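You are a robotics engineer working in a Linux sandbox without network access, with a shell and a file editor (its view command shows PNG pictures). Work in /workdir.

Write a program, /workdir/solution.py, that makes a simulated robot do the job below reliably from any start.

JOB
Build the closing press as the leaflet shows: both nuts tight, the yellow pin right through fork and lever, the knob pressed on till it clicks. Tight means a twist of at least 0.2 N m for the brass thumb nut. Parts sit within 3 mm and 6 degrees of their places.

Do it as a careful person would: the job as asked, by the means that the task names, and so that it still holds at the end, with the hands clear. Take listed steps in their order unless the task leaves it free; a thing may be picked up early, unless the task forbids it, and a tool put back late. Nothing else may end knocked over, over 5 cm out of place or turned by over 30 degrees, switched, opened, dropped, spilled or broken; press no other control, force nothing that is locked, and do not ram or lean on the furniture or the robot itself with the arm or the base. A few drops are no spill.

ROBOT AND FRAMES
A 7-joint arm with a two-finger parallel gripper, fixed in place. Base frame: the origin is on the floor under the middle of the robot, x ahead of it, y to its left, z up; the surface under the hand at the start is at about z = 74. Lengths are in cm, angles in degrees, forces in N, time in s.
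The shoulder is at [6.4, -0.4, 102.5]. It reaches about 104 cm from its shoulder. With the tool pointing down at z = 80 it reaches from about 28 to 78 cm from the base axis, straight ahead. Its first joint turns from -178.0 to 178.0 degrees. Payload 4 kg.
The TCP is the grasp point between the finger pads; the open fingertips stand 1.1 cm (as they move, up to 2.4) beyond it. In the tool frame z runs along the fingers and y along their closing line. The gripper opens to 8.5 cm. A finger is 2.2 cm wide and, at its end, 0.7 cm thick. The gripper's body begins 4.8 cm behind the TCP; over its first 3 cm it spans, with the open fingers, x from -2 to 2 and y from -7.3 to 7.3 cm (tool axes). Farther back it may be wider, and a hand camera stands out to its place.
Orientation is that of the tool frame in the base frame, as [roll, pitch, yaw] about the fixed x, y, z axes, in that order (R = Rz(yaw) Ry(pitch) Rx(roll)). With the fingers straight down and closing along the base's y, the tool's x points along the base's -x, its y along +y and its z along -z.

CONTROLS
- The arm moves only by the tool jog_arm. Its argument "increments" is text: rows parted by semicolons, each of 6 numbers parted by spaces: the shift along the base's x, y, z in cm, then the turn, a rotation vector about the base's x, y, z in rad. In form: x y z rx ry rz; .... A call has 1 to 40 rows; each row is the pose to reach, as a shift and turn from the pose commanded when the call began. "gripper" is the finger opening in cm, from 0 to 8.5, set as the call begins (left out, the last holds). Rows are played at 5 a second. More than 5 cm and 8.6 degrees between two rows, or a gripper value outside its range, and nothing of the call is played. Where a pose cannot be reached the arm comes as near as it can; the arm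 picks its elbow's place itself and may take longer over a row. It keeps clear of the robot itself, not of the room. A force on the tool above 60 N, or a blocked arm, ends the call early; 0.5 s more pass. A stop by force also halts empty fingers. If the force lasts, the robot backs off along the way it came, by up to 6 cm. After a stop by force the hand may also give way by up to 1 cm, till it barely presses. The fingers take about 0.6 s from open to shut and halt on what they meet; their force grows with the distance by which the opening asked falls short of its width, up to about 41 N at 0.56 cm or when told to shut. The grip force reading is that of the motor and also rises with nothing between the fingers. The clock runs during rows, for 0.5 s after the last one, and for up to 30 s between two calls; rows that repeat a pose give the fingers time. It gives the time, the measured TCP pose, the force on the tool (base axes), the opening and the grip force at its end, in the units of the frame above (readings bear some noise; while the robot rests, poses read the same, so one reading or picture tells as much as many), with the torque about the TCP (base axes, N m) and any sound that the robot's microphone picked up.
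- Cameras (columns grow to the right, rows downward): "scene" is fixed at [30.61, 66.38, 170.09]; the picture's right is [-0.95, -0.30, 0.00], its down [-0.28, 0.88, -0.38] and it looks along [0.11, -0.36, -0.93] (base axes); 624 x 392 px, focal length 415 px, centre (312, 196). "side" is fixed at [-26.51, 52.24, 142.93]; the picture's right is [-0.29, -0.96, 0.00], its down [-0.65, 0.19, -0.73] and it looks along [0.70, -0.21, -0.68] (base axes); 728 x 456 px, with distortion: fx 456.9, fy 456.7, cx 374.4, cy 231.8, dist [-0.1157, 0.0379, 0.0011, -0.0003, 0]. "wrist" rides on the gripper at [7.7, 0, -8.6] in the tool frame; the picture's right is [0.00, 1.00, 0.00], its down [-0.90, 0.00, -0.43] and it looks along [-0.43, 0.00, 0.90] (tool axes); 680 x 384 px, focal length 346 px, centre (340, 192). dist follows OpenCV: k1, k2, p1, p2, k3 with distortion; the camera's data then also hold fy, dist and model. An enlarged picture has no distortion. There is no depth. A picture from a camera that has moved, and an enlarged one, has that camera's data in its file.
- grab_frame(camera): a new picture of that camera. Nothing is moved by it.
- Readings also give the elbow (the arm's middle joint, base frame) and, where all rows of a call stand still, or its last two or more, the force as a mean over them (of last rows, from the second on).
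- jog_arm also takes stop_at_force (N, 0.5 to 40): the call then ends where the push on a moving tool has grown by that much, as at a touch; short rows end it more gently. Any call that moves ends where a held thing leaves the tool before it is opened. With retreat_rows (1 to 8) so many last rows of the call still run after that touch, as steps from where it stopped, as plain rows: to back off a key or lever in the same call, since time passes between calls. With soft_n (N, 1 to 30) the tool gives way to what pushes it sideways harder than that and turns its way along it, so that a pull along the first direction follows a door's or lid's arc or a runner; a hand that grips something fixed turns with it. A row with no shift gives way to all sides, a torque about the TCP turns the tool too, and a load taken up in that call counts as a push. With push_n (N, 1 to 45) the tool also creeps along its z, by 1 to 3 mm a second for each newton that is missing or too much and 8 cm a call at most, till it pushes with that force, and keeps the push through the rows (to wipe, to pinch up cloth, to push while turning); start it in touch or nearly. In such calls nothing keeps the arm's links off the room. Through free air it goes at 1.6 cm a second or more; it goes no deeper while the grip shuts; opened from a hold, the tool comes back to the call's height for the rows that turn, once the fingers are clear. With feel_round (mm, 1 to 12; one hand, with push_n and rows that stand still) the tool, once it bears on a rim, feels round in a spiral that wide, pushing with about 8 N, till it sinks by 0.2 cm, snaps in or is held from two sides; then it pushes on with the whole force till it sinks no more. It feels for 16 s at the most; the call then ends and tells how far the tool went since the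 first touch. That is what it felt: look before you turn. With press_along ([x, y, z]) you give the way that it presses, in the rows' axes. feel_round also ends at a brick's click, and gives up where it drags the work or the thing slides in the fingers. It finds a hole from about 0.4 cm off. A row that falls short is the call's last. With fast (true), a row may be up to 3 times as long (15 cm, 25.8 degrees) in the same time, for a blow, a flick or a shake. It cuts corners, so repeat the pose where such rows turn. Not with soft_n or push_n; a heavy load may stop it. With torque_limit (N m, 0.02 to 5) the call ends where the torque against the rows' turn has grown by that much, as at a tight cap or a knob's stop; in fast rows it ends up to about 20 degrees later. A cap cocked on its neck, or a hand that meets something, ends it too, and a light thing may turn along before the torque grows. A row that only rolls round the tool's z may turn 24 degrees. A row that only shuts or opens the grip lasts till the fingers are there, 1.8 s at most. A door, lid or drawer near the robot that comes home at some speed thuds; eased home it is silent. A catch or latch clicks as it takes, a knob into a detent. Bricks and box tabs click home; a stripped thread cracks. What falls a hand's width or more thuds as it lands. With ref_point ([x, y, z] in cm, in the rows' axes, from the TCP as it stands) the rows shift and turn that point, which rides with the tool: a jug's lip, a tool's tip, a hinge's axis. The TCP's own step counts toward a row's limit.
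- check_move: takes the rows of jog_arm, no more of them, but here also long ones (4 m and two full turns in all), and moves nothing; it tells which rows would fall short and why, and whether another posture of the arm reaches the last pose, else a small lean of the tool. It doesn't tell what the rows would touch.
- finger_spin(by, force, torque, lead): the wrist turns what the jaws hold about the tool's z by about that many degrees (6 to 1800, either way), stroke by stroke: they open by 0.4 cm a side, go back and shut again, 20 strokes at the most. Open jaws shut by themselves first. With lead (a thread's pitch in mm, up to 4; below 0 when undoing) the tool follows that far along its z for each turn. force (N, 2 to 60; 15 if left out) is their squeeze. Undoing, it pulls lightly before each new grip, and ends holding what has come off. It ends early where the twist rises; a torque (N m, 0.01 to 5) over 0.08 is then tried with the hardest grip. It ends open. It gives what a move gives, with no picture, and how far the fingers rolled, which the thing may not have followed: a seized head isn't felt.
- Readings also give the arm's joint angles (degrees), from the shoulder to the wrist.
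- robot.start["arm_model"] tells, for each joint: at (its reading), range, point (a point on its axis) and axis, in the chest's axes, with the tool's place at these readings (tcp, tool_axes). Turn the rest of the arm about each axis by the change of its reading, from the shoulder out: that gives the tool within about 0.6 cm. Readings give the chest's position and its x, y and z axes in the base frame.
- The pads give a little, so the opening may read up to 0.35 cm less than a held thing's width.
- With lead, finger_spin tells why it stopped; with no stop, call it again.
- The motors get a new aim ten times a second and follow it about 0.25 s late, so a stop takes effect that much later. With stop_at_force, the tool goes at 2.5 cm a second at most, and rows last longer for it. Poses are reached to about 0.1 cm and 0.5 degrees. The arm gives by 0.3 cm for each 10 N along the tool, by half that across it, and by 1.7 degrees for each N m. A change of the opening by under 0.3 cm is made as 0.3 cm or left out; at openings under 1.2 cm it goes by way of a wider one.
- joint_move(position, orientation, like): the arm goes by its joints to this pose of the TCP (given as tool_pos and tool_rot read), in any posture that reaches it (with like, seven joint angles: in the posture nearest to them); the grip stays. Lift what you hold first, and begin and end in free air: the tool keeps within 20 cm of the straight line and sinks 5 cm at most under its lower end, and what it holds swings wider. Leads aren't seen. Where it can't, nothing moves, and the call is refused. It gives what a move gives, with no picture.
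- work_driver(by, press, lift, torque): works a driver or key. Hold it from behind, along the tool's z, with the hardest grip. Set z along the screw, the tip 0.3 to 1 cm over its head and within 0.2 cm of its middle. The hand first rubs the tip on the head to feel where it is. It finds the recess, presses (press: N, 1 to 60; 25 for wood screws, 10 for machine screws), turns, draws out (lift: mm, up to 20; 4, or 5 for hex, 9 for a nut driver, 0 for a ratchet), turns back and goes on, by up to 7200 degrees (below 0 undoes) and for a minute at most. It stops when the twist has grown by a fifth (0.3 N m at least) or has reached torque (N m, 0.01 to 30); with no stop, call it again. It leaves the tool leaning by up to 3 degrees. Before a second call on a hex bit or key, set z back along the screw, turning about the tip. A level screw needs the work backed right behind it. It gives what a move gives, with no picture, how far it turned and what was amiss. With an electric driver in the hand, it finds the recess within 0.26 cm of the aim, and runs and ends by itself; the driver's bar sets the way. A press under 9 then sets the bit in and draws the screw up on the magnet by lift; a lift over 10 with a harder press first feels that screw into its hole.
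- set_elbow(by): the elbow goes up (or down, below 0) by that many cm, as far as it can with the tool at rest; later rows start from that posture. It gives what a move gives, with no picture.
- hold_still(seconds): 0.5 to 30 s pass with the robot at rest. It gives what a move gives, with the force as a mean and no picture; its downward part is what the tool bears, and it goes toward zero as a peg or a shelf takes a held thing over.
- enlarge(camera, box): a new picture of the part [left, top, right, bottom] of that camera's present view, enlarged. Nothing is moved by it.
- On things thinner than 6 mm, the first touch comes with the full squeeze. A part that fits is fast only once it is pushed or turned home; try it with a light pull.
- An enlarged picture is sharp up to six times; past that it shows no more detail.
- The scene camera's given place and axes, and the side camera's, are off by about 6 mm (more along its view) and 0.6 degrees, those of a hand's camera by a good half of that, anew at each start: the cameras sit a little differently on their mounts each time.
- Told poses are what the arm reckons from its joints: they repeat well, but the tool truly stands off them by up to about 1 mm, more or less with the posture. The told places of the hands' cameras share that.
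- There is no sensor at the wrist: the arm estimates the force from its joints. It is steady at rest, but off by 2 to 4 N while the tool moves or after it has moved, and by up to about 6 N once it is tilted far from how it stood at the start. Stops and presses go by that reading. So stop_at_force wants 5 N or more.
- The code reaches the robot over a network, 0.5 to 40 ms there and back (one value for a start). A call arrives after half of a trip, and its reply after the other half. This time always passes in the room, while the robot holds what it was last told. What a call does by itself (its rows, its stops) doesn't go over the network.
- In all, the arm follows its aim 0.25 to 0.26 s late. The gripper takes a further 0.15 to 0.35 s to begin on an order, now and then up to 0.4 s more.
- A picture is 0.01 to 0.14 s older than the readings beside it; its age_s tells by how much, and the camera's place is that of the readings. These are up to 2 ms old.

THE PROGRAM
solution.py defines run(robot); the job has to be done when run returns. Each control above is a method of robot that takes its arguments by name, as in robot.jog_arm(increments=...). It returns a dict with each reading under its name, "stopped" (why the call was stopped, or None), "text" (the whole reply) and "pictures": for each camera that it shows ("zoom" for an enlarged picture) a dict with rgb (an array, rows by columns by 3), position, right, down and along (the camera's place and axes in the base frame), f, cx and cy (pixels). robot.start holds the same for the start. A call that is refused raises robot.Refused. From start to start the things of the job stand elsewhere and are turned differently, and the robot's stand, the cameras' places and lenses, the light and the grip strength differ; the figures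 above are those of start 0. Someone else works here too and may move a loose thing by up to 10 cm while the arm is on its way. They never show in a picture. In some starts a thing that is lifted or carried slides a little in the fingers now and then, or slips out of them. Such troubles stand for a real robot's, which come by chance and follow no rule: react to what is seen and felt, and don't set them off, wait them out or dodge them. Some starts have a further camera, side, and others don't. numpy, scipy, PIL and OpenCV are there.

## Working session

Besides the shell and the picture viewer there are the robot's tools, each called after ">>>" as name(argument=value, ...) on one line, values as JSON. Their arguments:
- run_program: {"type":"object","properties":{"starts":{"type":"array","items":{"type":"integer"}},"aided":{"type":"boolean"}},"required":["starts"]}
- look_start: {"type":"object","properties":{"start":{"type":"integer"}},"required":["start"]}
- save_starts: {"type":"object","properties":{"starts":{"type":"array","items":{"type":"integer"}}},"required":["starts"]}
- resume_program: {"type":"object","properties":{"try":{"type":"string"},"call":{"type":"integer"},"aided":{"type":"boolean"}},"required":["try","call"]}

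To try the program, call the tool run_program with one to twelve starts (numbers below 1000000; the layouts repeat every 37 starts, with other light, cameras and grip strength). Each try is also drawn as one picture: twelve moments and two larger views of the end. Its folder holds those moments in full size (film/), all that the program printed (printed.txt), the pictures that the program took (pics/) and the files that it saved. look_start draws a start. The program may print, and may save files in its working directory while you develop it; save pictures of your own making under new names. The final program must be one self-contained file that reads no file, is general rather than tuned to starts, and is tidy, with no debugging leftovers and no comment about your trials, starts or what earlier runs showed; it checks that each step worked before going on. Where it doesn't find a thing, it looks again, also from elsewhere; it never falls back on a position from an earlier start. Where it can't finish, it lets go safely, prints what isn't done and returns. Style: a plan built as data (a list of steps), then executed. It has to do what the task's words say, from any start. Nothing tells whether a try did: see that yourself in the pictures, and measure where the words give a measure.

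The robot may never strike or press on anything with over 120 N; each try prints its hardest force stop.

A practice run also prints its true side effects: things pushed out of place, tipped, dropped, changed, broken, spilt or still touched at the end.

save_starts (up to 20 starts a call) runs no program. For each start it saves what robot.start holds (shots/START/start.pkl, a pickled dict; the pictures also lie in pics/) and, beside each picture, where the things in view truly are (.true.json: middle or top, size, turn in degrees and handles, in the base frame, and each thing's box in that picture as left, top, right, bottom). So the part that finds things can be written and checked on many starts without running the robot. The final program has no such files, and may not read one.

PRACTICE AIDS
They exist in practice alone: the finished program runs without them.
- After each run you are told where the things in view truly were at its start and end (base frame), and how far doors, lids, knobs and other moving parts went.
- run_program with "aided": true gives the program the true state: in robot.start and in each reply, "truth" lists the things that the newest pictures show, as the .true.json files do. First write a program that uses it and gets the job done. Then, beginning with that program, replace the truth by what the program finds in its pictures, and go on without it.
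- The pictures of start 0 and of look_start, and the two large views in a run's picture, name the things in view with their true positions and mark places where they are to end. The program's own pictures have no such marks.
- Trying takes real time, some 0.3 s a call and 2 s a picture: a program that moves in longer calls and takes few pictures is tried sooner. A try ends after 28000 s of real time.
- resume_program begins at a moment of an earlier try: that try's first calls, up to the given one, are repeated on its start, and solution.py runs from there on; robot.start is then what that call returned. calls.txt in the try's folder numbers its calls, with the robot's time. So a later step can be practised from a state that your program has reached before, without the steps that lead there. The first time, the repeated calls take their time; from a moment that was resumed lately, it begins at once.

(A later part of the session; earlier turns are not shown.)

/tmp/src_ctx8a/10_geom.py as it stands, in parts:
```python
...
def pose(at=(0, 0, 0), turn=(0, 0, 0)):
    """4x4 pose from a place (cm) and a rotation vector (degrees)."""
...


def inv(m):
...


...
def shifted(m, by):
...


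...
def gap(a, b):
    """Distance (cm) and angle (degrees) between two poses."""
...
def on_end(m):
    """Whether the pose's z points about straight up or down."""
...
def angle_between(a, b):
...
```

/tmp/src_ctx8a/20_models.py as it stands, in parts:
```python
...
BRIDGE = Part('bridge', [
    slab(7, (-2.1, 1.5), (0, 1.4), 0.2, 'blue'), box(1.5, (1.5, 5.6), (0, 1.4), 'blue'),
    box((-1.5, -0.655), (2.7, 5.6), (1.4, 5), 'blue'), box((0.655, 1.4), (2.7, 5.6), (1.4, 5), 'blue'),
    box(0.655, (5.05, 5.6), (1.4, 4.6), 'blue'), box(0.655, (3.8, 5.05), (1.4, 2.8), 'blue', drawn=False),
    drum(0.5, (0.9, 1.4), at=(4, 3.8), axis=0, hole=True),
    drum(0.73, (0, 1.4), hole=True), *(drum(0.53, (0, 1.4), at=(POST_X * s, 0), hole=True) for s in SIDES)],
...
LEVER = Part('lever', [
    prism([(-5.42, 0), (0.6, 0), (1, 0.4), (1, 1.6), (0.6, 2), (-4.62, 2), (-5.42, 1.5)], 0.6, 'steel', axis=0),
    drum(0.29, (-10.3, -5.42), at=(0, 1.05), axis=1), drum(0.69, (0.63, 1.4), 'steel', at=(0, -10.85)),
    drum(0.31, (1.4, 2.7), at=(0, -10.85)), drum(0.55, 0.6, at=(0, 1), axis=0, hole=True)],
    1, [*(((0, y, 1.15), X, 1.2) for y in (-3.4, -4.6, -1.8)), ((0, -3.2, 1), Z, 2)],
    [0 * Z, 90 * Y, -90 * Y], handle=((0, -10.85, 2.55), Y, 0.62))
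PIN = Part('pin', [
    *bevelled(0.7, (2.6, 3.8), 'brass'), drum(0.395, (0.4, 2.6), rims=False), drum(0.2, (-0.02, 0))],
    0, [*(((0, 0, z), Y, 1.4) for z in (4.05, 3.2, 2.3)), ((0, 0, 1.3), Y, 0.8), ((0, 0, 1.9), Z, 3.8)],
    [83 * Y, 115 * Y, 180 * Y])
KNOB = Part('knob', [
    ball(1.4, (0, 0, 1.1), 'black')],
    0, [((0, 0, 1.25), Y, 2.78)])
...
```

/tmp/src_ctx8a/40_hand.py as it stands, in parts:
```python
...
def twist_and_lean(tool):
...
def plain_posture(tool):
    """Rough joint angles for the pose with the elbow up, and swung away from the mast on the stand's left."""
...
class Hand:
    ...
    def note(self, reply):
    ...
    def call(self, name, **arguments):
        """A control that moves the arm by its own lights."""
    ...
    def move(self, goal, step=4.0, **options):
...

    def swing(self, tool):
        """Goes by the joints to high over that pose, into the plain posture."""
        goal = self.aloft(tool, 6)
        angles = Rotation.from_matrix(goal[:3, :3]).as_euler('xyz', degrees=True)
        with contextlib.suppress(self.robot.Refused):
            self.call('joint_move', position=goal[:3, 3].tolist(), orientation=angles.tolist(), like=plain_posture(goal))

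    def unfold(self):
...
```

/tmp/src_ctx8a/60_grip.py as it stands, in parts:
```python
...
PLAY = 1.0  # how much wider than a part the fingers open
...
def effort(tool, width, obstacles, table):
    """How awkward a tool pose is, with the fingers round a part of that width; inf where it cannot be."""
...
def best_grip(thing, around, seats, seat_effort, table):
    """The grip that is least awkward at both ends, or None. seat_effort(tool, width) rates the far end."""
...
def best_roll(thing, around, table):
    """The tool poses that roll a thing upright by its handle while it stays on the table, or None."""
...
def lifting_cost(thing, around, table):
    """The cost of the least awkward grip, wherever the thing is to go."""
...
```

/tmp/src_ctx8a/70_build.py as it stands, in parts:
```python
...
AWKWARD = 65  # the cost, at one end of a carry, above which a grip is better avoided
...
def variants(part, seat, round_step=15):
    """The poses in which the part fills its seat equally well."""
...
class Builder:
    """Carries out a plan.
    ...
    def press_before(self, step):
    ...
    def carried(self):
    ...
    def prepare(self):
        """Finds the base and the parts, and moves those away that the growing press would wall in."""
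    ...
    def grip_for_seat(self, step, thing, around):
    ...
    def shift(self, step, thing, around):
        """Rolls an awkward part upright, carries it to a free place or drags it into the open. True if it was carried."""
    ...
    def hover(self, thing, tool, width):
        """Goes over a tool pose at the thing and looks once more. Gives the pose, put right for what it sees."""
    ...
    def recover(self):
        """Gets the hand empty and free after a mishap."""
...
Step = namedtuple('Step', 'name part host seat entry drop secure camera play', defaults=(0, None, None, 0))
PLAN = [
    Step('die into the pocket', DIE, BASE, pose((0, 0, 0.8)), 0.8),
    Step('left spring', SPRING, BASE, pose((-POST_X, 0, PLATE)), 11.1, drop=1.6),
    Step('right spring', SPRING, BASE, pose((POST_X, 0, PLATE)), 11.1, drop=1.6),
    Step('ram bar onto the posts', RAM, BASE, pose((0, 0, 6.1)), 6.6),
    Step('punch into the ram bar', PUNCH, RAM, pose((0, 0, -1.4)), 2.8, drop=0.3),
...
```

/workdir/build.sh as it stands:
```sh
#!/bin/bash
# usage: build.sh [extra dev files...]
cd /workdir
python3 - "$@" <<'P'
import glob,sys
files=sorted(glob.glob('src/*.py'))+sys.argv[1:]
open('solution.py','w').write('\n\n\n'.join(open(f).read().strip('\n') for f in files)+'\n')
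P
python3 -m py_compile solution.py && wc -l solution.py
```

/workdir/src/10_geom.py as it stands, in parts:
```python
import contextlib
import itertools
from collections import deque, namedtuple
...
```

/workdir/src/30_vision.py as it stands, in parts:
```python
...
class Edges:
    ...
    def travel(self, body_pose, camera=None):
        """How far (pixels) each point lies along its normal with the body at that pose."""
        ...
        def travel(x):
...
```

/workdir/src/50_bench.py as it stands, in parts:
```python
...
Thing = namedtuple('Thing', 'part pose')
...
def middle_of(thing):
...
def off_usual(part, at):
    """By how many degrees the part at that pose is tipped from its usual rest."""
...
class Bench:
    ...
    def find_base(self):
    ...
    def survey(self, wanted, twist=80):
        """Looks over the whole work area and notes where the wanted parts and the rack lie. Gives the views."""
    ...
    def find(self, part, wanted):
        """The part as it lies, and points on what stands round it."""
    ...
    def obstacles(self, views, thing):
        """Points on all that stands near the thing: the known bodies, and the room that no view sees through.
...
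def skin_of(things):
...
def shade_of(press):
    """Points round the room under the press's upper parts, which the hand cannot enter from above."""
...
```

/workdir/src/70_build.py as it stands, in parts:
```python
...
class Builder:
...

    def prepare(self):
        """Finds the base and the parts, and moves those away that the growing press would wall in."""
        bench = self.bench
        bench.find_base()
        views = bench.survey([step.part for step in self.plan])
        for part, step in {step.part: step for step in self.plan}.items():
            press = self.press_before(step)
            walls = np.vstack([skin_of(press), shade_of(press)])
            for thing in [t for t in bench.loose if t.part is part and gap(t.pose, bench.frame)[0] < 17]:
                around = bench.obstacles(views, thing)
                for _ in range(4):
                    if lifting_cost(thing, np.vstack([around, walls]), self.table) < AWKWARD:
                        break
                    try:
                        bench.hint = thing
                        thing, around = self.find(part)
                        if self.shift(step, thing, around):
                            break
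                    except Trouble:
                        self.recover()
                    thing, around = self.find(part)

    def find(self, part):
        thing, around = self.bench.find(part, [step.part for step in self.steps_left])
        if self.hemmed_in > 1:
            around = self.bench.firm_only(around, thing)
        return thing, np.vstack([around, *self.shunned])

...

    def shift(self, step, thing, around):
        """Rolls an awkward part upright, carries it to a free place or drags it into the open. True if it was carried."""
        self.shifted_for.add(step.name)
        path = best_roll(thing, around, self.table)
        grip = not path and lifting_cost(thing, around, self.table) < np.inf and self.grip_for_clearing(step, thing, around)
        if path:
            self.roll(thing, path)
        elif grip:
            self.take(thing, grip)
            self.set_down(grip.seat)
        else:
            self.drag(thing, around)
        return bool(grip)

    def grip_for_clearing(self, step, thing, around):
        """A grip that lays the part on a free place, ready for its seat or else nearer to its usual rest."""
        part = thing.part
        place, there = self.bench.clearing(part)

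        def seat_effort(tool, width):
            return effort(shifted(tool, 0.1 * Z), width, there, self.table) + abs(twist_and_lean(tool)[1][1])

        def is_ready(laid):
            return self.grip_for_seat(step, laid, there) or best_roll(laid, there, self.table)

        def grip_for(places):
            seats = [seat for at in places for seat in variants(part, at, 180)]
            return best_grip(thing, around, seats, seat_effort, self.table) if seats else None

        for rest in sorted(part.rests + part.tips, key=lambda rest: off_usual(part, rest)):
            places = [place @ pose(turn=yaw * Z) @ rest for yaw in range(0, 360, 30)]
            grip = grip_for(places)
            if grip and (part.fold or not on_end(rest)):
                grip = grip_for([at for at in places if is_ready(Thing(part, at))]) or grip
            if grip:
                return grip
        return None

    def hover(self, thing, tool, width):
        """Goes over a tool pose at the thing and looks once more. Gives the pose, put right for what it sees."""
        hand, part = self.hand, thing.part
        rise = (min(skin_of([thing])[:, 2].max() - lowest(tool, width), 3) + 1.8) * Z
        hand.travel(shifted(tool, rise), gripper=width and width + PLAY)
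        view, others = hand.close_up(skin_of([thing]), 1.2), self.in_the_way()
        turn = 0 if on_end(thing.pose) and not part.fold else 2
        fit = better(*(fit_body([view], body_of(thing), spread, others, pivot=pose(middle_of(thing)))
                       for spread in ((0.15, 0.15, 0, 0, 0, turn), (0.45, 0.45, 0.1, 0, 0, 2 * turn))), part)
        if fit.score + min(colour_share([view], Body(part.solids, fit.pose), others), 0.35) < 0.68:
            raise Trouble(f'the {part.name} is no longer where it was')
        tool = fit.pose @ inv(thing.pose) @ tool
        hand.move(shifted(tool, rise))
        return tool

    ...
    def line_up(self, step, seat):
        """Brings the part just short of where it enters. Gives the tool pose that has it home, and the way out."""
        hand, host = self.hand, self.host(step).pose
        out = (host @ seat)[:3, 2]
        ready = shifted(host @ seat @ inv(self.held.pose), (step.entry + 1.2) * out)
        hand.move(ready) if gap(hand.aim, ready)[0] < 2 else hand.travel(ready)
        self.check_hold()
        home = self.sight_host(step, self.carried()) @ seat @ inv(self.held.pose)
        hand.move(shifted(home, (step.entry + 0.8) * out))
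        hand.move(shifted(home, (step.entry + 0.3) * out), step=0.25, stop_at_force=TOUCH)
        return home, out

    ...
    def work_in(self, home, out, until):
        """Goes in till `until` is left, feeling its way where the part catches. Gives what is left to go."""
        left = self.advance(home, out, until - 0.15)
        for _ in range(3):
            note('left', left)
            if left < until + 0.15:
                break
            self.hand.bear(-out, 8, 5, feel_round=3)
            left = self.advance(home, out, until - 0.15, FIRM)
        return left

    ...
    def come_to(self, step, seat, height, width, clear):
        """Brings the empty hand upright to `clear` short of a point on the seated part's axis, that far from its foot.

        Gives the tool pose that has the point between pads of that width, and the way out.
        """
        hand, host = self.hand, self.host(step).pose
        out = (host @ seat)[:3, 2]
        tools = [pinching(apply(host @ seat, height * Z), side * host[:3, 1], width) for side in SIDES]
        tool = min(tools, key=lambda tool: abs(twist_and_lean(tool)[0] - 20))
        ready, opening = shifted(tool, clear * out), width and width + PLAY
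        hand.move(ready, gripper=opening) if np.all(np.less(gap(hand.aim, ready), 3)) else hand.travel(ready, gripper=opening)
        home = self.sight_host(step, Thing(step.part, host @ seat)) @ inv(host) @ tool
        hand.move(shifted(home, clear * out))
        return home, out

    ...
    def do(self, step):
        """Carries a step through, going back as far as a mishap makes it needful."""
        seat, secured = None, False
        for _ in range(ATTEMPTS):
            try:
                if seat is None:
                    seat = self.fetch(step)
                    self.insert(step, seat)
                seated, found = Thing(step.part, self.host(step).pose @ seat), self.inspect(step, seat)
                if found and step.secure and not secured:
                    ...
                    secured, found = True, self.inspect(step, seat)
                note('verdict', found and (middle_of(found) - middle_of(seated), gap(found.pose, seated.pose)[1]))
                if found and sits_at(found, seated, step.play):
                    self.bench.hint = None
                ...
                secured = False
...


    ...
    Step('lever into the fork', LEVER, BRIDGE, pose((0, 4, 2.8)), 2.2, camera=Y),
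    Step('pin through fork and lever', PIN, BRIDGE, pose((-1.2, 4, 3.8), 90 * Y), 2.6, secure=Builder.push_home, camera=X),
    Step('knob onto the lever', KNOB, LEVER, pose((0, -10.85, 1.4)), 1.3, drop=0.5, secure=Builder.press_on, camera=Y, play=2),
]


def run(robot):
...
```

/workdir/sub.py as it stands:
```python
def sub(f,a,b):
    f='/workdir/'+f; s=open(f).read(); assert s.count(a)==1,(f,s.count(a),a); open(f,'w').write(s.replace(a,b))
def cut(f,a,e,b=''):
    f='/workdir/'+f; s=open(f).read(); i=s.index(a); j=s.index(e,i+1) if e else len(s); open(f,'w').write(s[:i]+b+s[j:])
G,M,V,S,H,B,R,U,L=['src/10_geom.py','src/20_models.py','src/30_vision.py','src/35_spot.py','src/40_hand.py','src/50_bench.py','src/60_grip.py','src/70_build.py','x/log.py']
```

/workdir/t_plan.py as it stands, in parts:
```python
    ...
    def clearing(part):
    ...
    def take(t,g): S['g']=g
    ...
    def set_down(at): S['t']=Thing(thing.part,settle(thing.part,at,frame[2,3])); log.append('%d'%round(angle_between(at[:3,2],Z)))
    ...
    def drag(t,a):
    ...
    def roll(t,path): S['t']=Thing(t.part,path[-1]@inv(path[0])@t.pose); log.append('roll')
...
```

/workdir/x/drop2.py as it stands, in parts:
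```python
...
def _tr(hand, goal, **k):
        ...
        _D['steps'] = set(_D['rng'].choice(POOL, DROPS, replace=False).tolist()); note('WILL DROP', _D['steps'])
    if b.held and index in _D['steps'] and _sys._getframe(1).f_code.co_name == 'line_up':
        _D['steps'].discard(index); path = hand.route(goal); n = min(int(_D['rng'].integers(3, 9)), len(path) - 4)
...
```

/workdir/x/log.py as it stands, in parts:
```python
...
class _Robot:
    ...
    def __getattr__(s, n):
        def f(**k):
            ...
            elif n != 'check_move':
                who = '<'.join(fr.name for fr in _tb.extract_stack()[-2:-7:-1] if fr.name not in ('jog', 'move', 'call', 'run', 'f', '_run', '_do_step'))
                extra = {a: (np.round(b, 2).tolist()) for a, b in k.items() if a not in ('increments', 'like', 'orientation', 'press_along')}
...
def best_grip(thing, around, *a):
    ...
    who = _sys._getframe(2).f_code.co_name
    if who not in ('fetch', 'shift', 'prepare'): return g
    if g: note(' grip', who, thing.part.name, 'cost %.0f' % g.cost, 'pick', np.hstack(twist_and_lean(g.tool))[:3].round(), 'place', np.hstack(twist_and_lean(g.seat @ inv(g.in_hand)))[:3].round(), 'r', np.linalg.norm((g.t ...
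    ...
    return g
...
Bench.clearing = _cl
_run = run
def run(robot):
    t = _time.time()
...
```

```bash
cd /workdir; python3 - <<'E'
from sub import *
sub(G,'import contextlib\n','''"""Builds the closing press.

Every part is a small solid model whose outline is fitted to pictures of the hand's camera: on the table, in the
fingers and in its seat. PLAN, at the end, lists the steps. Lengths are in cm, angles in degrees, forces in N.
"""
import contextlib
''')
sub(H,'''        angles = Rotation.from_matrix(goal[:3, :3]).as_euler('xyz', degrees=True)
        with contextlib.suppress(self.robot.Refused):
            self.call('joint_move', position=goal[:3, 3].tolist(), orientation=angles.tolist(), like=plain_posture(goal))
''','''        angles = Rotation.from_matrix(goal[:3, :3]).as_euler('xyz', degrees=True).tolist()
        with contextlib.suppress(self.robot.Refused):
            self.call('joint_move', position=goal[:3, 3].tolist(), orientation=angles, like=plain_posture(goal))
''')
sub(H,'''    def swing(self, tool):''','''    def reach(self, goal, **options):
        """Goes straight to a pose that is close by, and through free air to any other."""
        distance, angle = gap(self.aim, goal)
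        go = self.move if distance < 3 and angle < 8 else self.travel
        go(goal, **options)

    def swing(self, tool):''')
sub(U,"        hand.move(ready) if gap(hand.aim, ready)[0] < 2 else hand.travel(ready)\n","        hand.reach(ready)\n")
sub(U,'''        ready = shifted(host @ seat @ inv(self.held.pose), (step.entry + 1.2) * out)
        hand.reach(ready)
''','''        hand.reach(shifted(host @ seat @ inv(self.held.pose), (step.entry + 1.2) * out))
''')
sub(U,'''        ready, opening = shifted(tool, clear * out), width and width + PLAY
        hand.move(ready, gripper=opening) if np.all(np.less(gap(hand.aim, ready), 3)) else hand.travel(ready, gripper=opening)
''','''        hand.reach(shifted(tool, clear * out), gripper=width and width + PLAY)
''')
sub(U,"            note('left', left)\n","")
sub(U,"                note('verdict', found and (middle_of(found) - middle_of(seated), gap(found.pose, seated.pose)[1]))\n","")
cut(U,'    def prepare(self):','    def find(self, part):','''    def prepare(self):
        """Finds the base and the parts, and moves those away that the growing press would wall in."""
        bench = self.bench
        bench.find_base()
        views = bench.survey([step.part for step in self.plan])
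        for part, step in {step.part: step for step in self.plan}.items():
            for thing in [t for t in bench.loose if t.part is part and gap(t.pose, bench.frame)[0] < 17]:
                self.keep_in_reach(step, thing, bench.obstacles(views, thing))

    def keep_in_reach(self, step, thing, around):
        """Shifts a part till it can be gripped with the press built up to its step."""
        press = self.press_before(step)
        for _ in range(4):
            if lifting_cost(thing, np.vstack([around, skin_of(press), shade_of(press)]), self.table) < AWKWARD:
                return
            try:
                self.bench.hint = thing
                if self.shift(step, *self.find(step.part)):
                    return
            except Trouble:
                self.recover()
            thing, around = self.find(step.part)

''')
cut(U,'    def shift(self, step','    def hover(self','''    def shift(self, step, thing, around):
        """Rolls an awkward part upright, carries it to a free place or drags it. Tells whether it was carried."""
        self.shifted_for.add(step.name)
        if path := best_roll(thing, around, self.table):
            self.roll(thing, path)
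            return False
        if lifting_cost(thing, around, self.table) < np.inf and (grip := self.grip_for_clearing(step, thing, around)):
            self.take(thing, grip)
            self.set_down(grip.seat)
            return True
        self.drag(thing, around)
        return False

    def grip_for_clearing(self, step, thing, around):
        """A grip that lays the part on a free place: as near to its usual rest as can be, and ready to be taken on."""
        part, nearer = thing.part, []
        place, there = self.bench.clearing(part)

        def seat_effort(tool, width):
            return effort(shifted(tool, 0.1 * Z), width, there, self.table) + abs(twist_and_lean(tool)[1][1])

        def grip_for(places, lying=thing, beside=around):
            seats = [seat for at in places for seat in variants(part, at, 180)]
            return best_grip(lying, beside, seats, seat_effort, self.table) if seats else None

        def is_ready(laid):
            return (self.grip_for_seat(step, laid, there) or best_roll(laid, there, self.table)
                    or grip_for(nearer, laid, there))

        for rest in sorted(part.rests + part.tips, key=lambda rest: off_usual(part, rest)):
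            places = [place @ pose(turn=yaw * Z) @ rest for yaw in range(0, 360, 30)]
            grip = grip_for(places)
            if grip and (part.fold or not on_end(rest)):
                grip = grip_for([at for at in places if is_ready(Thing(part, at))]) or grip
            if grip:
                return grip
            nearer += places
        return None

''')
sub(U,'''    Step('pin through fork and lever', PIN, BRIDGE, pose((-1.2, 4, 3.8), 90 * Y), 2.6, secure=Builder.push_home, camera=X),
    Step('knob onto the lever', KNOB, LEVER, pose((0, -10.85, 1.4)), 1.3, drop=0.5, secure=Builder.press_on, camera=Y, play=2),
''','''    Step('pin through fork and lever', PIN, BRIDGE, pose((-1.2, 4, 3.8), 90 * Y), 2.6,
         secure=Builder.push_home, camera=X),
    Step('knob onto the lever', KNOB, LEVER, pose((0, -10.85, 1.4)), 1.3,
         drop=0.5, secure=Builder.press_on, camera=Y, play=2),
''')
sub(L,"_run = run\n",'''_adv = Builder.advance
def _advance(s, *a, **k):
    r = _adv(s, *a, **k); note('left', r); return r
Builder.advance = _advance
_sits = sits_at
def sits_at(found, seated, play):
    r = _sits(found, seated, play); note('verdict', r, middle_of(found) - middle_of(seated), gap(found.pose, seated.pose)[1]); return r
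_gfc = Builder.grip_for_clearing
def _gfc2(s, step, thing, around):
    t = _time.process_time(); g = _gfc(s, step, thing, around)
    note(' clearing grip', g and ('cost %.0f' % g.cost, np.hstack(twist_and_lean(g.tool))[:3].round(), np.hstack(twist_and_lean(g.seat @ inv(g.in_hand)))[:3].round(), 'tilt', round(angle_between(thing.pose[:3, 2], Z)), round(angle_between(g.seat[:3, 2], Z))), 'cpu', _time.process_time() - t); return g
Builder.grip_for_clearing = _gfc2
_run = run
''')
sub(L,"('jog', 'move', 'call', 'run', 'f', '_run', '_do_step')","('jog', 'move', 'call', 'run', 'f', '_run', '_do_step', '_advance', 'reach')")
sub(L,"('fetch', 'shift', 'prepare')","('fetch', 'shift', 'keep_in_reach')")
sub('x/drop2.py',"_sys._getframe(1).f_code.co_name == 'line_up'","_sys._getframe(2).f_code.co_name == 'line_up'")
E
awk 'length>120{print FILENAME":"FNR": "length}' src/*.py; ./build.sh; time N=5 python3 t_plan.py 0 3 5 7 8 11 12
```

```text
1820 solution.py
die [90.  0.  0.] {'40>ok': 1, '0>ok': 4} 3s
die [ 0. 90.  0.] {'0>ok': 4, '45>ok': 1} 4s
die [180.   0.   0.] {'90>0>ok': 1, '90>ok': 4} 9s
ram bar [90.  0.  0.] {'45>ok': 5} 1s
spacer [ 0. 90.  0.] {'ok': 5} 1s
bridge [143.   0.   0.] {'45>ok': 3, '90>0>ok': 2} 7s
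bridge [90.  0.  0.] {'0>ok': 5} 1s
bridge [-90.   0.   0.] {'ok': 3, '0>ok': 1, 'drag>drag>drag>drag>drag>FAIL': 1} 1s
thumb nut [ 0. 45.  0.] {'ok': 5} 2s
thumb nut [ 0. 90.  0.] {'ok': 5} 1s
thumb nut [  0. 180.   0.] {'90>ok': 5} 11s
lever [ 0. 90.  0.] {'90>roll>ok': 4, 'roll>0>ok': 1} 3s
lever [  0. -90.   0.] {'90>roll>0>ok': 1, 'roll>ok': 2, 'roll>0>ok': 2} 2s
pin [  0. 115.   0.] {'83>ok': 5} 9s
pin [  0. 180.   0.] {'115>83>ok': 5} 44s
real	8m10.688s
user	6m57.565s
sys	1m12.388s
```

```bash
cd /workdir; ./build.sh x/log.py
```

```text
1929 solution.py
```

>>> run_program(starts=[37,41,59,60,62,64,63,49,65,66,71,72], aided=true)

```text
start 37: the program crashed; ended at 261 s after 131 calls; force stops 0; side effects: none; picture: runs/038_start37/film.png
truly, at the start (base frame, cm): brass die middle [33.8, 35.0, 75.1], turned 61.0 degrees; ram bar middle [28.3, 57.6, 74.7], turned -45.0 degrees; black punch middle [47.1, 48.0, 75.9], turned 39.0 degrees; blue bridge middle [61.9, 23.3, 76.5], turned 46.0 degrees; push rod middle [44.5, 20.4, 75.9], turned 92.0 degrees; steel lever middle [10.0, 35.3, 75.4], turned -135.0 degrees; yellow pivot pin middle [44.8, 29.5, 74.6], turned 29.0 degrees; return spring middle [45.9, 42.5, 76.2], turned -8.0 degrees; red spacer middle [18.9, 41.8, 75.0], turned -44.0 degrees; return spring middle [52.6, 42.4, 76.2], turned 40.0 degrees; red spacer middle [10.0, 42.8, 75.0], turned 32.0 degrees; black ball knob middle [29.6, 27.4, 75.3], turned -114.0 degrees; brass thumb nut middle [15.8, 51.8, 74.7], turned 32.0 degrees; brass thumb nut middle [28.6, 39.2, 74.7], turned 34.0 degrees; pin rack middle [54.1, 29.4, 75.1], turned -45.0 degrees
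truly, at the end (base frame, cm): brass die middle [39.2, 40.0, 75.9], turned 135.0 degrees; ram bar middle [28.3, 57.6, 74.7], turned -45.0 degrees; black punch middle [47.1, 48.0, 75.9], turned 39.0 degrees; blue bridge middle [61.9, 23.3, 76.5], turned 46.0 degrees; push rod middle [44.5, 20.4, 75.9], turned 92.0 degrees; steel lever middle [10.0, 35.3, 75.4], turned -135.0 degrees; yellow pivot pin middle [44.8, 29.5, 74.6], turned 29.0 degrees; return spring middle [43.1, 36.1, 77.8], turned 13.0 degrees; red spacer middle [18.9, 41.8, 75.0], turned -44.0 degrees; return spring middle [35.3, 43.9, 77.8], turned 51.0 degrees; red spacer middle [10.0, 42.8, 75.0], turned 32.0 degrees; black ball knob middle [29.6, 27.4, 75.3], turned -114.0 degrees; brass thumb nut middle [15.8, 51.8, 74.7], turned 32.0 degrees; brass thumb nut middle [28.6, 39.2, 74.7], turned 34.0 degrees; pin rack middle [54.1, 29.4, 75.1], turned -45.0 degrees; leaflet middle [61.9, 58.5, 87.3], turned -35.0 degrees
  File "solution.py", line 1924, in run
    try: _run(_Robot(robot))
         ~~~~^^^^^^^^^^^^^^^
  File "solution.py", line 1814, in run
    builder.do(step)
    ~~~~~~~~~~^^^^^^
  File "solution.py", line 1897, in _do_step
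    note('STEP', index, step.name, 'call', _S['calls']); _dump(b, index); _do(b, step); _dump(b, index + 1); note('DONE', index, 'call', _S['calls'])
                                                                          ~~~^^^^^^^^^
  File "solution.py", line 1767, in do
    seat = self.fetch(step)
  File "solution.py", line 1490, in fetch
    thing, around = self.find(step.part)
                    ~~~~~~~~~^^^^^^^^^^^
  File "solution.py", line 1473, in find
    thing, around = self.bench.find(part, [step.part for step in self.steps_left])
                    ~~~~~~~~~~~~~~~^^^^^^^^^^^^^^^^^^^^^^^^^^^^^^^^^^^^^^^^^^^^^^^
  File "solution.py", line 1097, in find
    found, around = self.examine(thing, unsure)
                    ~~~~~~~~~~~~^^^^^^^^^^^^^^^
  File "solution.py", line 1112, in examine
    score, thing = self.identify(views, thing, unsure)
                   ~~~~~~~~~~~~~^^^^^^^^^^^^^^^^^^^^^^
  File "solution.py", line 1126, in identify
    for guess in self.likeliest(views, thing.part, centre, (18, 18), taken)[:1]:
                 ~~~~~~~~~~~~~~^^^^^^^^^^^^^^^^^^^^^^^^^^^^^^^^^^^^^^^^^^^^
  File "solution.py", line 1081, in likeliest
    others = [other for other in self.loose if other.part is not part and self.measure(views, other)[0] > SHOWS]
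                                                                          ~~~~~~~~~~~~^^^^^^^^^^^^^^
  File "solution.py", line 1031, in measure
    flat, propped = (fit_body(views, body_of(guess), spread, others, pivot=pivot)
    ^^^^^^^^^^^^^
  File "solution.py", line 1031, in <genexpr>
    flat, propped = (fit_body(views, body_of(guess), spread, others, pivot=pivot)
                     ~~~~~~~~^^^^^^^^^^^^^^^^^^^^^^^^^^^^^^^^^^^^^^^^^^^^^^^^^^^^
  File "solution.py", line 1867, in fit_body
    _S['fits'].append(dict(who=who, part=part and part.name, pics=[v.number for v in views], cams=[v.pose for v in views], grey=views[0].grey, pose=body.pose, spread=spread, pivot=pivot, fit=tuple(fit),
                                                                                                                                ~~~~~^^^
IndexError: list index out of range

start 41: the program crashed; ended at 527 s after 274 calls; force stops 0; side effects: none; picture: runs/038_start41/film.png
truly, at the start (base frame, cm): brass die middle [28.1, 33.2, 75.1], turned -52.0 degrees; ram bar middle [9.2, 55.8, 74.7], turned -51.0 degrees; black punch middle [42.1, 39.0, 75.9], turned -119.0 degrees; blue bridge middle [35.2, 20.5, 76.5], turned 180.0 degrees; push rod middle [43.8, 42.5, 75.9], turned 91.0 degrees; steel lever middle [17.3, 32.8, 75.4], turned 10.0 degrees; yellow pivot pin middle [54.8, 42.7, 74.6], turned 6.0 degrees; return spring middle [23.0, 58.3, 76.2], turned 23.0 degrees; red spacer middle [22.0, 64.8, 75.0], turned 108.0 degrees; return spring middle [16.7, 57.5, 76.2], turned 83.0 degrees; red spacer middle [42.2, 52.7, 75.0], turned -122.0 degrees; black ball knob middle [22.2, 40.2, 75.3], turned 159.0 degrees; brass thumb nut middle [15.1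, 46.7, 74.7], turned -87.0 degrees; brass thumb nut middle [33.4, 56.2, 74.7], turned 113.0 degrees; red catch cup middle [-1.1, 62.6, 76.4], turned -45.0 degrees; white thumb nut middle [-10.3, 64.7, 74.7], turned -45.0 degrees
truly, at the end (base frame, cm): brass die middle [32.2, 47.1, 75.9], turned -45.0 degrees; ram bar middle [32.2, 47.0, 80.8], turned -45.0 degrees; black punch middle [32.2, 47.1, 80.6], turned -89.0 degrees; blue bridge middle [37.7, 25.7, 76.5], turned 178.0 degrees; push rod middle [43.8, 42.5, 75.9], turned 91.0 degrees; steel lever middle [17.3, 32.8, 75.4], turned 10.0 degrees; yellow pivot pin middle [54.8, 42.7, 74.6], turned 6.0 degrees; return spring middle [28.3, 51.0, 77.8], turned 6.0 degrees; red spacer middle [36.1, 43.1, 82.5], turned 78.0 degrees; return spring middle [36.1, 43.1, 77.8], turned 77.0 degrees; red spacer middle [28.3, 50.9, 82.5], turned -106.0 degrees; black ball knob middle [22.2, 40.2, 75.3], turned 159.0 degrees; brass thumb nut middle [15.1, 46.7, 74.7], turned -87.0 degrees; brass thumb nut middle [33.4, 56.2, 74.7], turned 113.0 degrees; pin rack middle [47.0, 36.4, 75.1], turned -45.0 degrees
  File "solution.py", line 1924, in run
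    try: _run(_Robot(robot))
         ~~~~^^^^^^^^^^^^^^^
  File "solution.py", line 1814, in run
    builder.do(step)
    ~~~~~~~~~~^^^^^^
  File "solution.py", line 1897, in _do_step
    note('STEP', index, step.name, 'call', _S['calls']); _dump(b, index); _do(b, step); _dump(b, index + 1); note('DONE', index, 'call', _S['calls'])
                                                                          ~~~^^^^^^^^^
  File "solution.py", line 1767, in do
    seat = self.fetch(step)
  File "solution.py", line 1490, in fetch
    thing, around = self.find(step.part)
                    ~~~~~~~~~^^^^^^^^^^^
  File "solution.py", line 1473, in find
    thing, around = self.bench.find(part, [step.part for step in self.steps_left])
                    ~~~~~~~~~~~~~~~^^^^^^^^^^^^^^^^^^^^^^^^^^^^^^^^^^^^^^^^^^^^^^^
  File "solution.py", line 1097, in find
    found, around = self.examine(thing, unsure)
                    ~~~~~~~~~~~~^^^^^^^^^^^^^^^
  File "solution.py", line 1112, in examine
    score, thing = self.identify(views, thing, unsure)
                   ~~~~~~~~~~~~~^^^^^^^^^^^^^^^^^^^^^^
  File "solution.py", line 1126, in identify
    for guess in self.likeliest(views, thing.part, centre, (18, 18), taken)[:1]:
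                 ~~~~~~~~~~~~~~^^^^^^^^^^^^^^^^^^^^^^^^^^^^^^^^^^^^^^^^^^^^
  File "solution.py", line 1081, in likeliest
    others = [other for other in self.loose if other.part is not part and self.measure(views, other)[0] > SHOWS]
                                                                          ~~~~~~~~~~~~^^^^^^^^^^^^^^
  File "solution.py", line 1031, in measure
    flat, propped = (fit_body(views, body_of(guess), spread, others, pivot=pivot)
    ^^^^^^^^^^^^^
  File "solution.py", line 1031, in <genexpr>
    flat, propped = (fit_body(views, body_of(guess), spread, others, pivot=pivot)
                     ~~~~~~~~^^^^^^^^^^^^^^^^^^^^^^^^^^^^^^^^^^^^^^^^^^^^^^^^^^^^
  File "solution.py", line 1867, in fit_body
    _S['fits'].append(dict(who=who, part=part and part.name, pics=[v.number for v in views], cams=[v.pose for v in views], grey=views[0].grey, pose=body.pose, spread=spread, pivot=pivot, fit=tuple(fit),
                                                                                                                                ~~~~~^^^
IndexError: list index out of range

start 59: the program crashed; ended at 1056 s after 397 calls; force stops 0; side effects: none; picture: runs/038_start59/film.png
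truly, at the start (base frame, cm): brass die middle [38.4, 25.4, 75.1], turned -132.0 degrees; ram bar middle [30.1, 47.6, 74.7], turned -47.0 degrees; black punch middle [55.8, 49.9, 75.9], turned 39.0 degrees; blue bridge middle [47.5, 32.3, 76.5], turned 158.0 degrees; push rod middle [48.2, 60.3, 75.9], turned 108.0 degrees; steel lever middle [24.4, 39.5, 75.4], turned -39.0 degrees; yellow pivot pin middle [74.2, 36.3, 74.6], turned 27.0 degrees; return spring middle [49.2, 51.9, 76.2], turned -180.0 degrees; red spacer middle [60.1, 42.1, 75.0], turned 39.0 degrees; return spring middle [40.1, 42.4, 76.2], turned -124.0 degrees; red spacer middle [25.1, 57.4, 75.0], turned 27.0 degrees; black ball knob middle [32.6, 30.1, 75.3], turned 60.0 degrees; brass thumb nut middle [36.8, 50.6, 74.7], turned 166.0 degrees; brass thumb nut middle [33.3, 63.2, 74.7], turned -18.0 degrees; pin rack middle [64.7, 32.9, 75.1], turned -45.0 degrees
truly, at the end (base frame, cm): brass die middle [49.9, 43.5, 75.9], turned 135.0 degrees; ram bar middle [49.9, 43.5, 80.8], turned 135.0 degrees; black punch middle [49.9, 43.5, 80.6], turned 35.0 degrees; blue bridge middle [51.1, 44.8, 86.1], turned -45.0 degrees; push rod middle [48.2, 60.3, 75.9], turned 108.0 degrees; steel lever middle [24.4, 39.5, 75.4], turned -39.0 degrees; yellow pivot pin middle [74.2, 36.3, 74.6], turned 27.0 degrees; return spring middle [46.0, 47.4, 77.8], turned 135.0 degrees; red spacer middle [45.9, 47.4, 82.5], turned 39.0 degrees; return spring middle [53.7, 39.6, 77.8], turned -160.0 degrees; red spacer middle [53.7, 39.6, 82.5], turned -49.0 degrees; black ball knob middle [32.6, 30.1, 75.3], turned 60.0 degrees; brass thumb nut middle [53.7, 39.6, 85.7], turned 152.0 degrees; brass thumb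 nut middle [45.9, 47.4, 85.7], turned 48.0 degrees; leaflet middle [61.5, 66.0, 87.3], turned -43.0 degrees; grey outlet spout middle [24.5, 66.7, 78.3], turned -45.0 degrees
  File "solution.py", line 1924, in run
    try: _run(_Robot(robot))
         ~~~~^^^^^^^^^^^^^^^
  File "solution.py", line 1814, in run
    builder.do(step)
    ~~~~~~~~~~^^^^^^
  File "solution.py", line 1897, in _do_step
    note('STEP', index, step.name, 'call', _S['calls']); _dump(b, index); _do(b, step); _dump(b, index + 1); note('DONE', index, 'call', _S['calls'])
                                                                          ~~~^^^^^^^^^
  File "solution.py", line 1767, in do
    seat = self.fetch(step)
  File "solution.py", line 1490, in fetch
    thing, around = self.find(step.part)
                    ~~~~~~~~~^^^^^^^^^^^
  File "solution.py", line 1473, in find
    thing, around = self.bench.find(part, [step.part for step in self.steps_left])
                    ~~~~~~~~~~~~~~~^^^^^^^^^^^^^^^^^^^^^^^^^^^^^^^^^^^^^^^^^^^^^^^
  File "solution.py", line 1097, in find
    found, around = self.examine(thing, unsure)
                    ~~~~~~~~~~~~^^^^^^^^^^^^^^^
  File "solution.py", line 1112, in examine
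    score, thing = self.identify(views, thing, unsure)
                   ~~~~~~~~~~~~~^^^^^^^^^^^^^^^^^^^^^^
  File "solution.py", line 1126, in identify
    for guess in self.likeliest(views, thing.part, centre, (18, 18), taken)[:1]:
                 ~~~~~~~~~~~~~~^^^^^^^^^^^^^^^^^^^^^^^^^^^^^^^^^^^^^^^^^^^^
  File "solution.py", line 1081, in likeliest
    others = [other for other in self.loose if other.part is not part and self.measure(views, other)[0] > SHOWS]
                                                                          ~~~~~~~~~~~~^^^^^^^^^^^^^^
  File "solution.py", line 1031, in measure
    flat, propped = (fit_body(views, body_of(guess), spread, others, pivot=pivot)
    ^^^^^^^^^^^^^
  File "solution.py", line 1031, in <genexpr>
    flat, propped = (fit_body(views, body_of(guess), spread, others, pivot=pivot)
                     ~~~~~~~~^^^^^^^^^^^^^^^^^^^^^^^^^^^^^^^^^^^^^^^^^^^^^^^^^^^^
  File "solution.py", line 1867, in fit_body
    _S['fits'].append(dict(who=who, part=part and part.name, pics=[v.number for v in views], cams=[v.pose for v in views], grey=views[0].grey, pose=body.pose, spread=spread, pivot=pivot, fit=tuple(fit),
                                                                                                                                ~~~~~^^^
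IndexError: list index out of range

start 60: the program ran to its end; ended at 1282 s after 512 calls; force stops 0; side effects: none; picture: runs/038_start60/film.png
truly, at the start (base frame, cm): brass die middle [36.2, 36.6, 75.1], turned 28.0 degrees; ram bar middle [24.0, 46.7, 74.7], turned -45.0 degrees; black punch middle [48.7, 50.2, 75.9], turned 124.0 degrees; blue bridge middle [41.4, 23.6, 76.5], turned 38.0 degrees; push rod middle [32.3, 40.2, 75.9], turned -153.0 degrees; steel lever middle [24.2, 38.4, 75.4], turned -130.0 degrees; yellow pivot pin middle [53.4, 37.1, 74.6], turned -77.0 degrees; return spring middle [18.1, 57.1, 76.2], turned 11.0 degrees; red spacer middle [38.1, 67.4, 75.0], turned 73.0 degrees; return spring middle [45.9, 54.7, 76.2], turned 81.0 degrees; red spacer middle [30.9, 60.6, 75.0], turned 112.0 degrees; black ball knob middle [24.2, 31.1, 75.3], turned 129.0 degrees; brass thumb nut middle [34.5, 55.0, 74.7], turned 59.0 degrees; brass thumb nut middle [30.9, 47.4, 74.7], turned -137.0 degrees; pin rack middle [57.6, 32.9, 75.1], turned -45.0 degrees
truly, at the end (base frame, cm): brass die middle [42.8, 43.5, 75.9], turned 134.0 degrees; ram bar middle [42.8, 43.5, 80.8], turned -45.0 degrees; black punch middle [42.8, 43.5, 80.6], turned 123.0 degrees; blue bridge middle [44.0, 44.7, 86.1], turned -45.0 degrees; push rod middle [42.8, 43.5, 84.4], turned 162.0 degrees; steel lever middle [41.9, 42.6, 87.7], turned -45.0 degrees; yellow pivot pin middle [46.1, 45.7, 87.4], turned -45.0 degrees; return spring middle [46.6, 39.7, 77.8], turned -32.0 degrees; red spacer middle [46.7, 39.6, 82.5], turned 57.0 degrees; return spring middle [38.9, 47.3, 77.8], turned 80.0 degrees; red spacer middle [38.9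, 47.4, 82.5], turned 81.0 degrees; black ball knob middle [38.0, 38.6, 88.9], turned 116.0 degrees; brass thumb nut middle [46.7, 39.6, 85.7], turned -31.0 degrees; brass thumb nut middle [38.9, 47.4, 85.7], turned -162.0 degrees; pin rack middle [57.6, 32.9, 75.1], turned -45.0 degrees; leaflet middle [64.7, 58.1, 87.3], turned -52.0 degrees
real 749 cpu 53 pics 158

start 62: the program crashed; ended at 252 s after 127 calls; force stops 0; side effects: none; picture: runs/038_start62/film.png
truly, at the start (base frame, cm): brass die middle [53.9, 20.5, 75.1], turned -61.0 degrees; ram bar middle [10.3, 50.6, 74.7], turned -142.0 degrees; black punch middle [29.4, 49.6, 75.9], turned -49.0 degrees; blue bridge middle [38.8, 16.1, 76.5], turned -102.0 degrees; push rod middle [31.1, 30.3, 75.9], turned 2.0 degrees; steel lever middle [20.7, 36.0, 75.4], turned 1.0 degrees; yellow pivot pin middle [63.9, 35.3, 74.6], turned 137.0 degrees; return spring middle [33.7, 61.4, 76.2], turned 40.0 degrees; red spacer middle [8.9, 39.5, 75.0], turned 33.0 degrees; return spring middle [44.7, 49.5, 76.2], turned -156.0 degrees; red spacer middle [48.2, 44.8, 75.0], turned 8.0 degrees; black ball knob middle [25.2, 22.2, 75.3], turned 24.0 degrees; brass thumb nut middle [24.2, 54.8, 74.7], turned 142.0 degrees; brass thumb nut middle [39.7, 53.0, 74.7], turned -108.0 degrees
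truly, at the end (base frame, cm): brass die middle [39.3, 39.9, 75.9], turned 135.0 degrees; ram bar middle [10.3, 50.6, 74.7], turned -142.0 degrees; black punch middle [29.4, 49.6, 75.9], turned -49.0 degrees; blue bridge middle [38.8, 16.1, 76.5], turned -102.0 degrees; push rod middle [31.1, 30.3, 75.9], turned 2.0 degrees; steel lever middle [20.7, 36.0, 75.4], turned 1.0 degrees; yellow pivot pin middle [63.9, 35.3, 74.6], turned 137.0 degrees; return spring middle [43.1, 36.1, 77.8], turned 22.0 degrees; red spacer middle [8.9, 39.5, 75.0], turned 33.0 degrees; return spring middle [35.4, 43.8, 77.8], turned -144.0 degrees; red spacer middle [48.2, 44.8, 75.0], turned 8.0 degrees; black ball knob middle [25.2, 22.2, 75.3], turned 24.0 degrees; brass thumb nut middle [24.2, 54.8, 74.7], turned 142.0 degrees; brass thumb nut middle [39.7, 53.0, 74.7], turned -108.0 degrees; grey outlet spout middle [13.9, 63.1, 78.3], turned -45.0 degrees; red catch cup middle [6.0, 55.5, 76.4], turned -45.0 degrees
  File "solution.py", line 1924, in run
    try: _run(_Robot(robot))
         ~~~~^^^^^^^^^^^^^^^
  File "solution.py", line 1814, in run
    builder.do(step)
    ~~~~~~~~~~^^^^^^
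  File "solution.py", line 1897, in _do_step
    note('STEP', index, step.name, 'call', _S['calls']); _dump(b, index); _do(b, step); _dump(b, index + 1); note('DONE', index, 'call', _S['calls'])
                                                                          ~~~^^^^^^^^^
  File "solution.py", line 1767, in do
    seat = self.fetch(step)
  File "solution.py", line 1490, in fetch
    thing, around = self.find(step.part)
                    ~~~~~~~~~^^^^^^^^^^^
  File "solution.py", line 1473, in find
    thing, around = self.bench.find(part, [step.part for step in self.steps_left])
                    ~~~~~~~~~~~~~~~^^^^^^^^^^^^^^^^^^^^^^^^^^^^^^^^^^^^^^^^^^^^^^^
  File "solution.py", line 1097, in find
    found, around = self.examine(thing, unsure)
                    ~~~~~~~~~~~~^^^^^^^^^^^^^^^
  File "solution.py", line 1112, in examine
    score, thing = self.identify(views, thing, unsure)
                   ~~~~~~~~~~~~~^^^^^^^^^^^^^^^^^^^^^^
  File "solution.py", line 1126, in identify
    for guess in self.likeliest(views, thing.part, centre, (18, 18), taken)[:1]:
                 ~~~~~~~~~~~~~~^^^^^^^^^^^^^^^^^^^^^^^^^^^^^^^^^^^^^^^^^^^^
  File "solution.py", line 1081, in likeliest
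    others = [other for other in self.loose if other.part is not part and self.measure(views, other)[0] > SHOWS]
                                                                          ~~~~~~~~~~~~^^^^^^^^^^^^^^
  File "solution.py", line 1031, in measure
    flat, propped = (fit_body(views, body_of(guess), spread, others, pivot=pivot)
    ^^^^^^^^^^^^^
  File "solution.py", line 1031, in <genexpr>
    flat, propped = (fit_body(views, body_of(guess), spread, others, pivot=pivot)
                     ~~~~~~~~^^^^^^^^^^^^^^^^^^^^^^^^^^^^^^^^^^^^^^^^^^^^^^^^^^^^
  File "solution.py", line 1867, in fit_body
    _S['fits'].append(dict(who=who, part=part and part.name, pics=[v.number for v in views], cams=[v.pose for v in views], grey=views[0].grey, pose=body.pose, spread=spread, pivot=pivot, fit=tuple(fit),
                                                                                                                                ~~~~~^^^
IndexError: list index out of range

start 64: the program crashed; ended at 287 s after 152 calls; force stops 0; side effects: none; picture: runs/038_start64/film.png
truly, at the start (base frame, cm): brass die middle [29.1, 26.2, 75.1], turned -112.0 degrees; ram bar middle [41.2, 36.3, 74.7], turned -90.0 degrees; black punch middle [41.4, -6.9, 75.9], turned 146.0 degrees; blue bridge middle [37.5, 7.9, 76.5], turned 13.0 degrees; push rod middle [45.0, -0.1, 75.9], turned 90.0 degrees; steel lever middle [31.2, 34.0, 75.4], turned -113.0 degrees; yellow pivot pin middle [59.7, 3.5, 74.6], turned -180.0 degrees; return spring middle [51.0, 3.4, 76.2], turned -114.0 degrees; red spacer middle [47.4, 28.2, 75.0], turned 6.0 degrees; return spring middle [60.0, 20.1, 76.2], turned 57.0 degrees; red spacer middle [36.5, 27.1, 75.0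], turned 72.0 degrees; black ball knob middle [36.2, 19.4, 75.3], turned 52.0 degrees; brass thumb nut middle [57.3, 40.3, 74.7], turned 31.0 degrees; brass thumb nut middle [42.9, 18.5, 74.7], turned 177.0 degrees; pin rack middle [54.0, -2.5, 75.1], turned -90.0 degrees
truly, at the end (base frame, cm): brass die middle [51.0, 15.5, 75.9], turned -90.0 degrees; ram bar middle [41.6, 36.3, 74.7], turned -91.0 degrees; black punch middle [41.4, -6.9, 75.9], turned 146.0 degrees; blue bridge middle [37.5, 7.9, 76.5], turned 13.0 degrees; push rod middle [45.0, -0.1, 75.9], turned 90.0 degrees; steel lever middle [31.2, 34.0, 75.4], turned -113.0 degrees; yellow pivot pin middle [59.7, 3.5, 74.6], turned -180.0 degrees; return spring middle [51.0, 10.0, 77.8], turned -154.0 degrees; red spacer middle [47.4, 28.2, 75.0], turned 6.0 degrees; return spring middle [51.0, 21.0, 77.8], turned 71.0 degrees; red spacer middle [36.5, 27.1, 75.0], turned 72.0 degrees; black ball knob middle [36.2, 19.4, 75.3], turned 52.0 degrees; brass thumb nut middle [57.3, 40.3, 74.7], turned 31.0 degrees; brass thumb nut middle [42.9, 18.5, 74.7], turned 177.0 degrees; grey outlet spout middle [49.5, 49.8, 78.3], turned -90.0 degrees; red catch cup middle [38.5, 50.0, 76.4], turned -90.0 degrees
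  File "solution.py", line 1924, in run
    try: _run(_Robot(robot))
         ~~~~^^^^^^^^^^^^^^^
  File "solution.py", line 1814, in run
    builder.do(step)
    ~~~~~~~~~~^^^^^^
  File "solution.py", line 1897, in _do_step
    note('STEP', index, step.name, 'call', _S['calls']); _dump(b, index); _do(b, step); _dump(b, index + 1); note('DONE', index, 'call', _S['calls'])
                                                                          ~~~^^^^^^^^^
  File "solution.py", line 1767, in do
    seat = self.fetch(step)
  File "solution.py", line 1490, in fetch
    thing, around = self.find(step.part)
                    ~~~~~~~~~^^^^^^^^^^^
  File "solution.py", line 1473, in find
    thing, around = self.bench.find(part, [step.part for step in self.steps_left])
                    ~~~~~~~~~~~~~~~^^^^^^^^^^^^^^^^^^^^^^^^^^^^^^^^^^^^^^^^^^^^^^^
  File "solution.py", line 1097, in find
    found, around = self.examine(thing, unsure)
                    ~~~~~~~~~~~~^^^^^^^^^^^^^^^
  File "solution.py", line 1112, in examine
    score, thing = self.identify(views, thing, unsure)
                   ~~~~~~~~~~~~~^^^^^^^^^^^^^^^^^^^^^^
  File "solution.py", line 1126, in identify
    for guess in self.likeliest(views, thing.part, centre, (18, 18), taken)[:1]:
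                 ~~~~~~~~~~~~~~^^^^^^^^^^^^^^^^^^^^^^^^^^^^^^^^^^^^^^^^^^^^
  File "solution.py", line 1081, in likeliest
    others = [other for other in self.loose if other.part is not part and self.measure(views, other)[0] > SHOWS]
                                                                          ~~~~~~~~~~~~^^^^^^^^^^^^^^
  File "solution.py", line 1031, in measure
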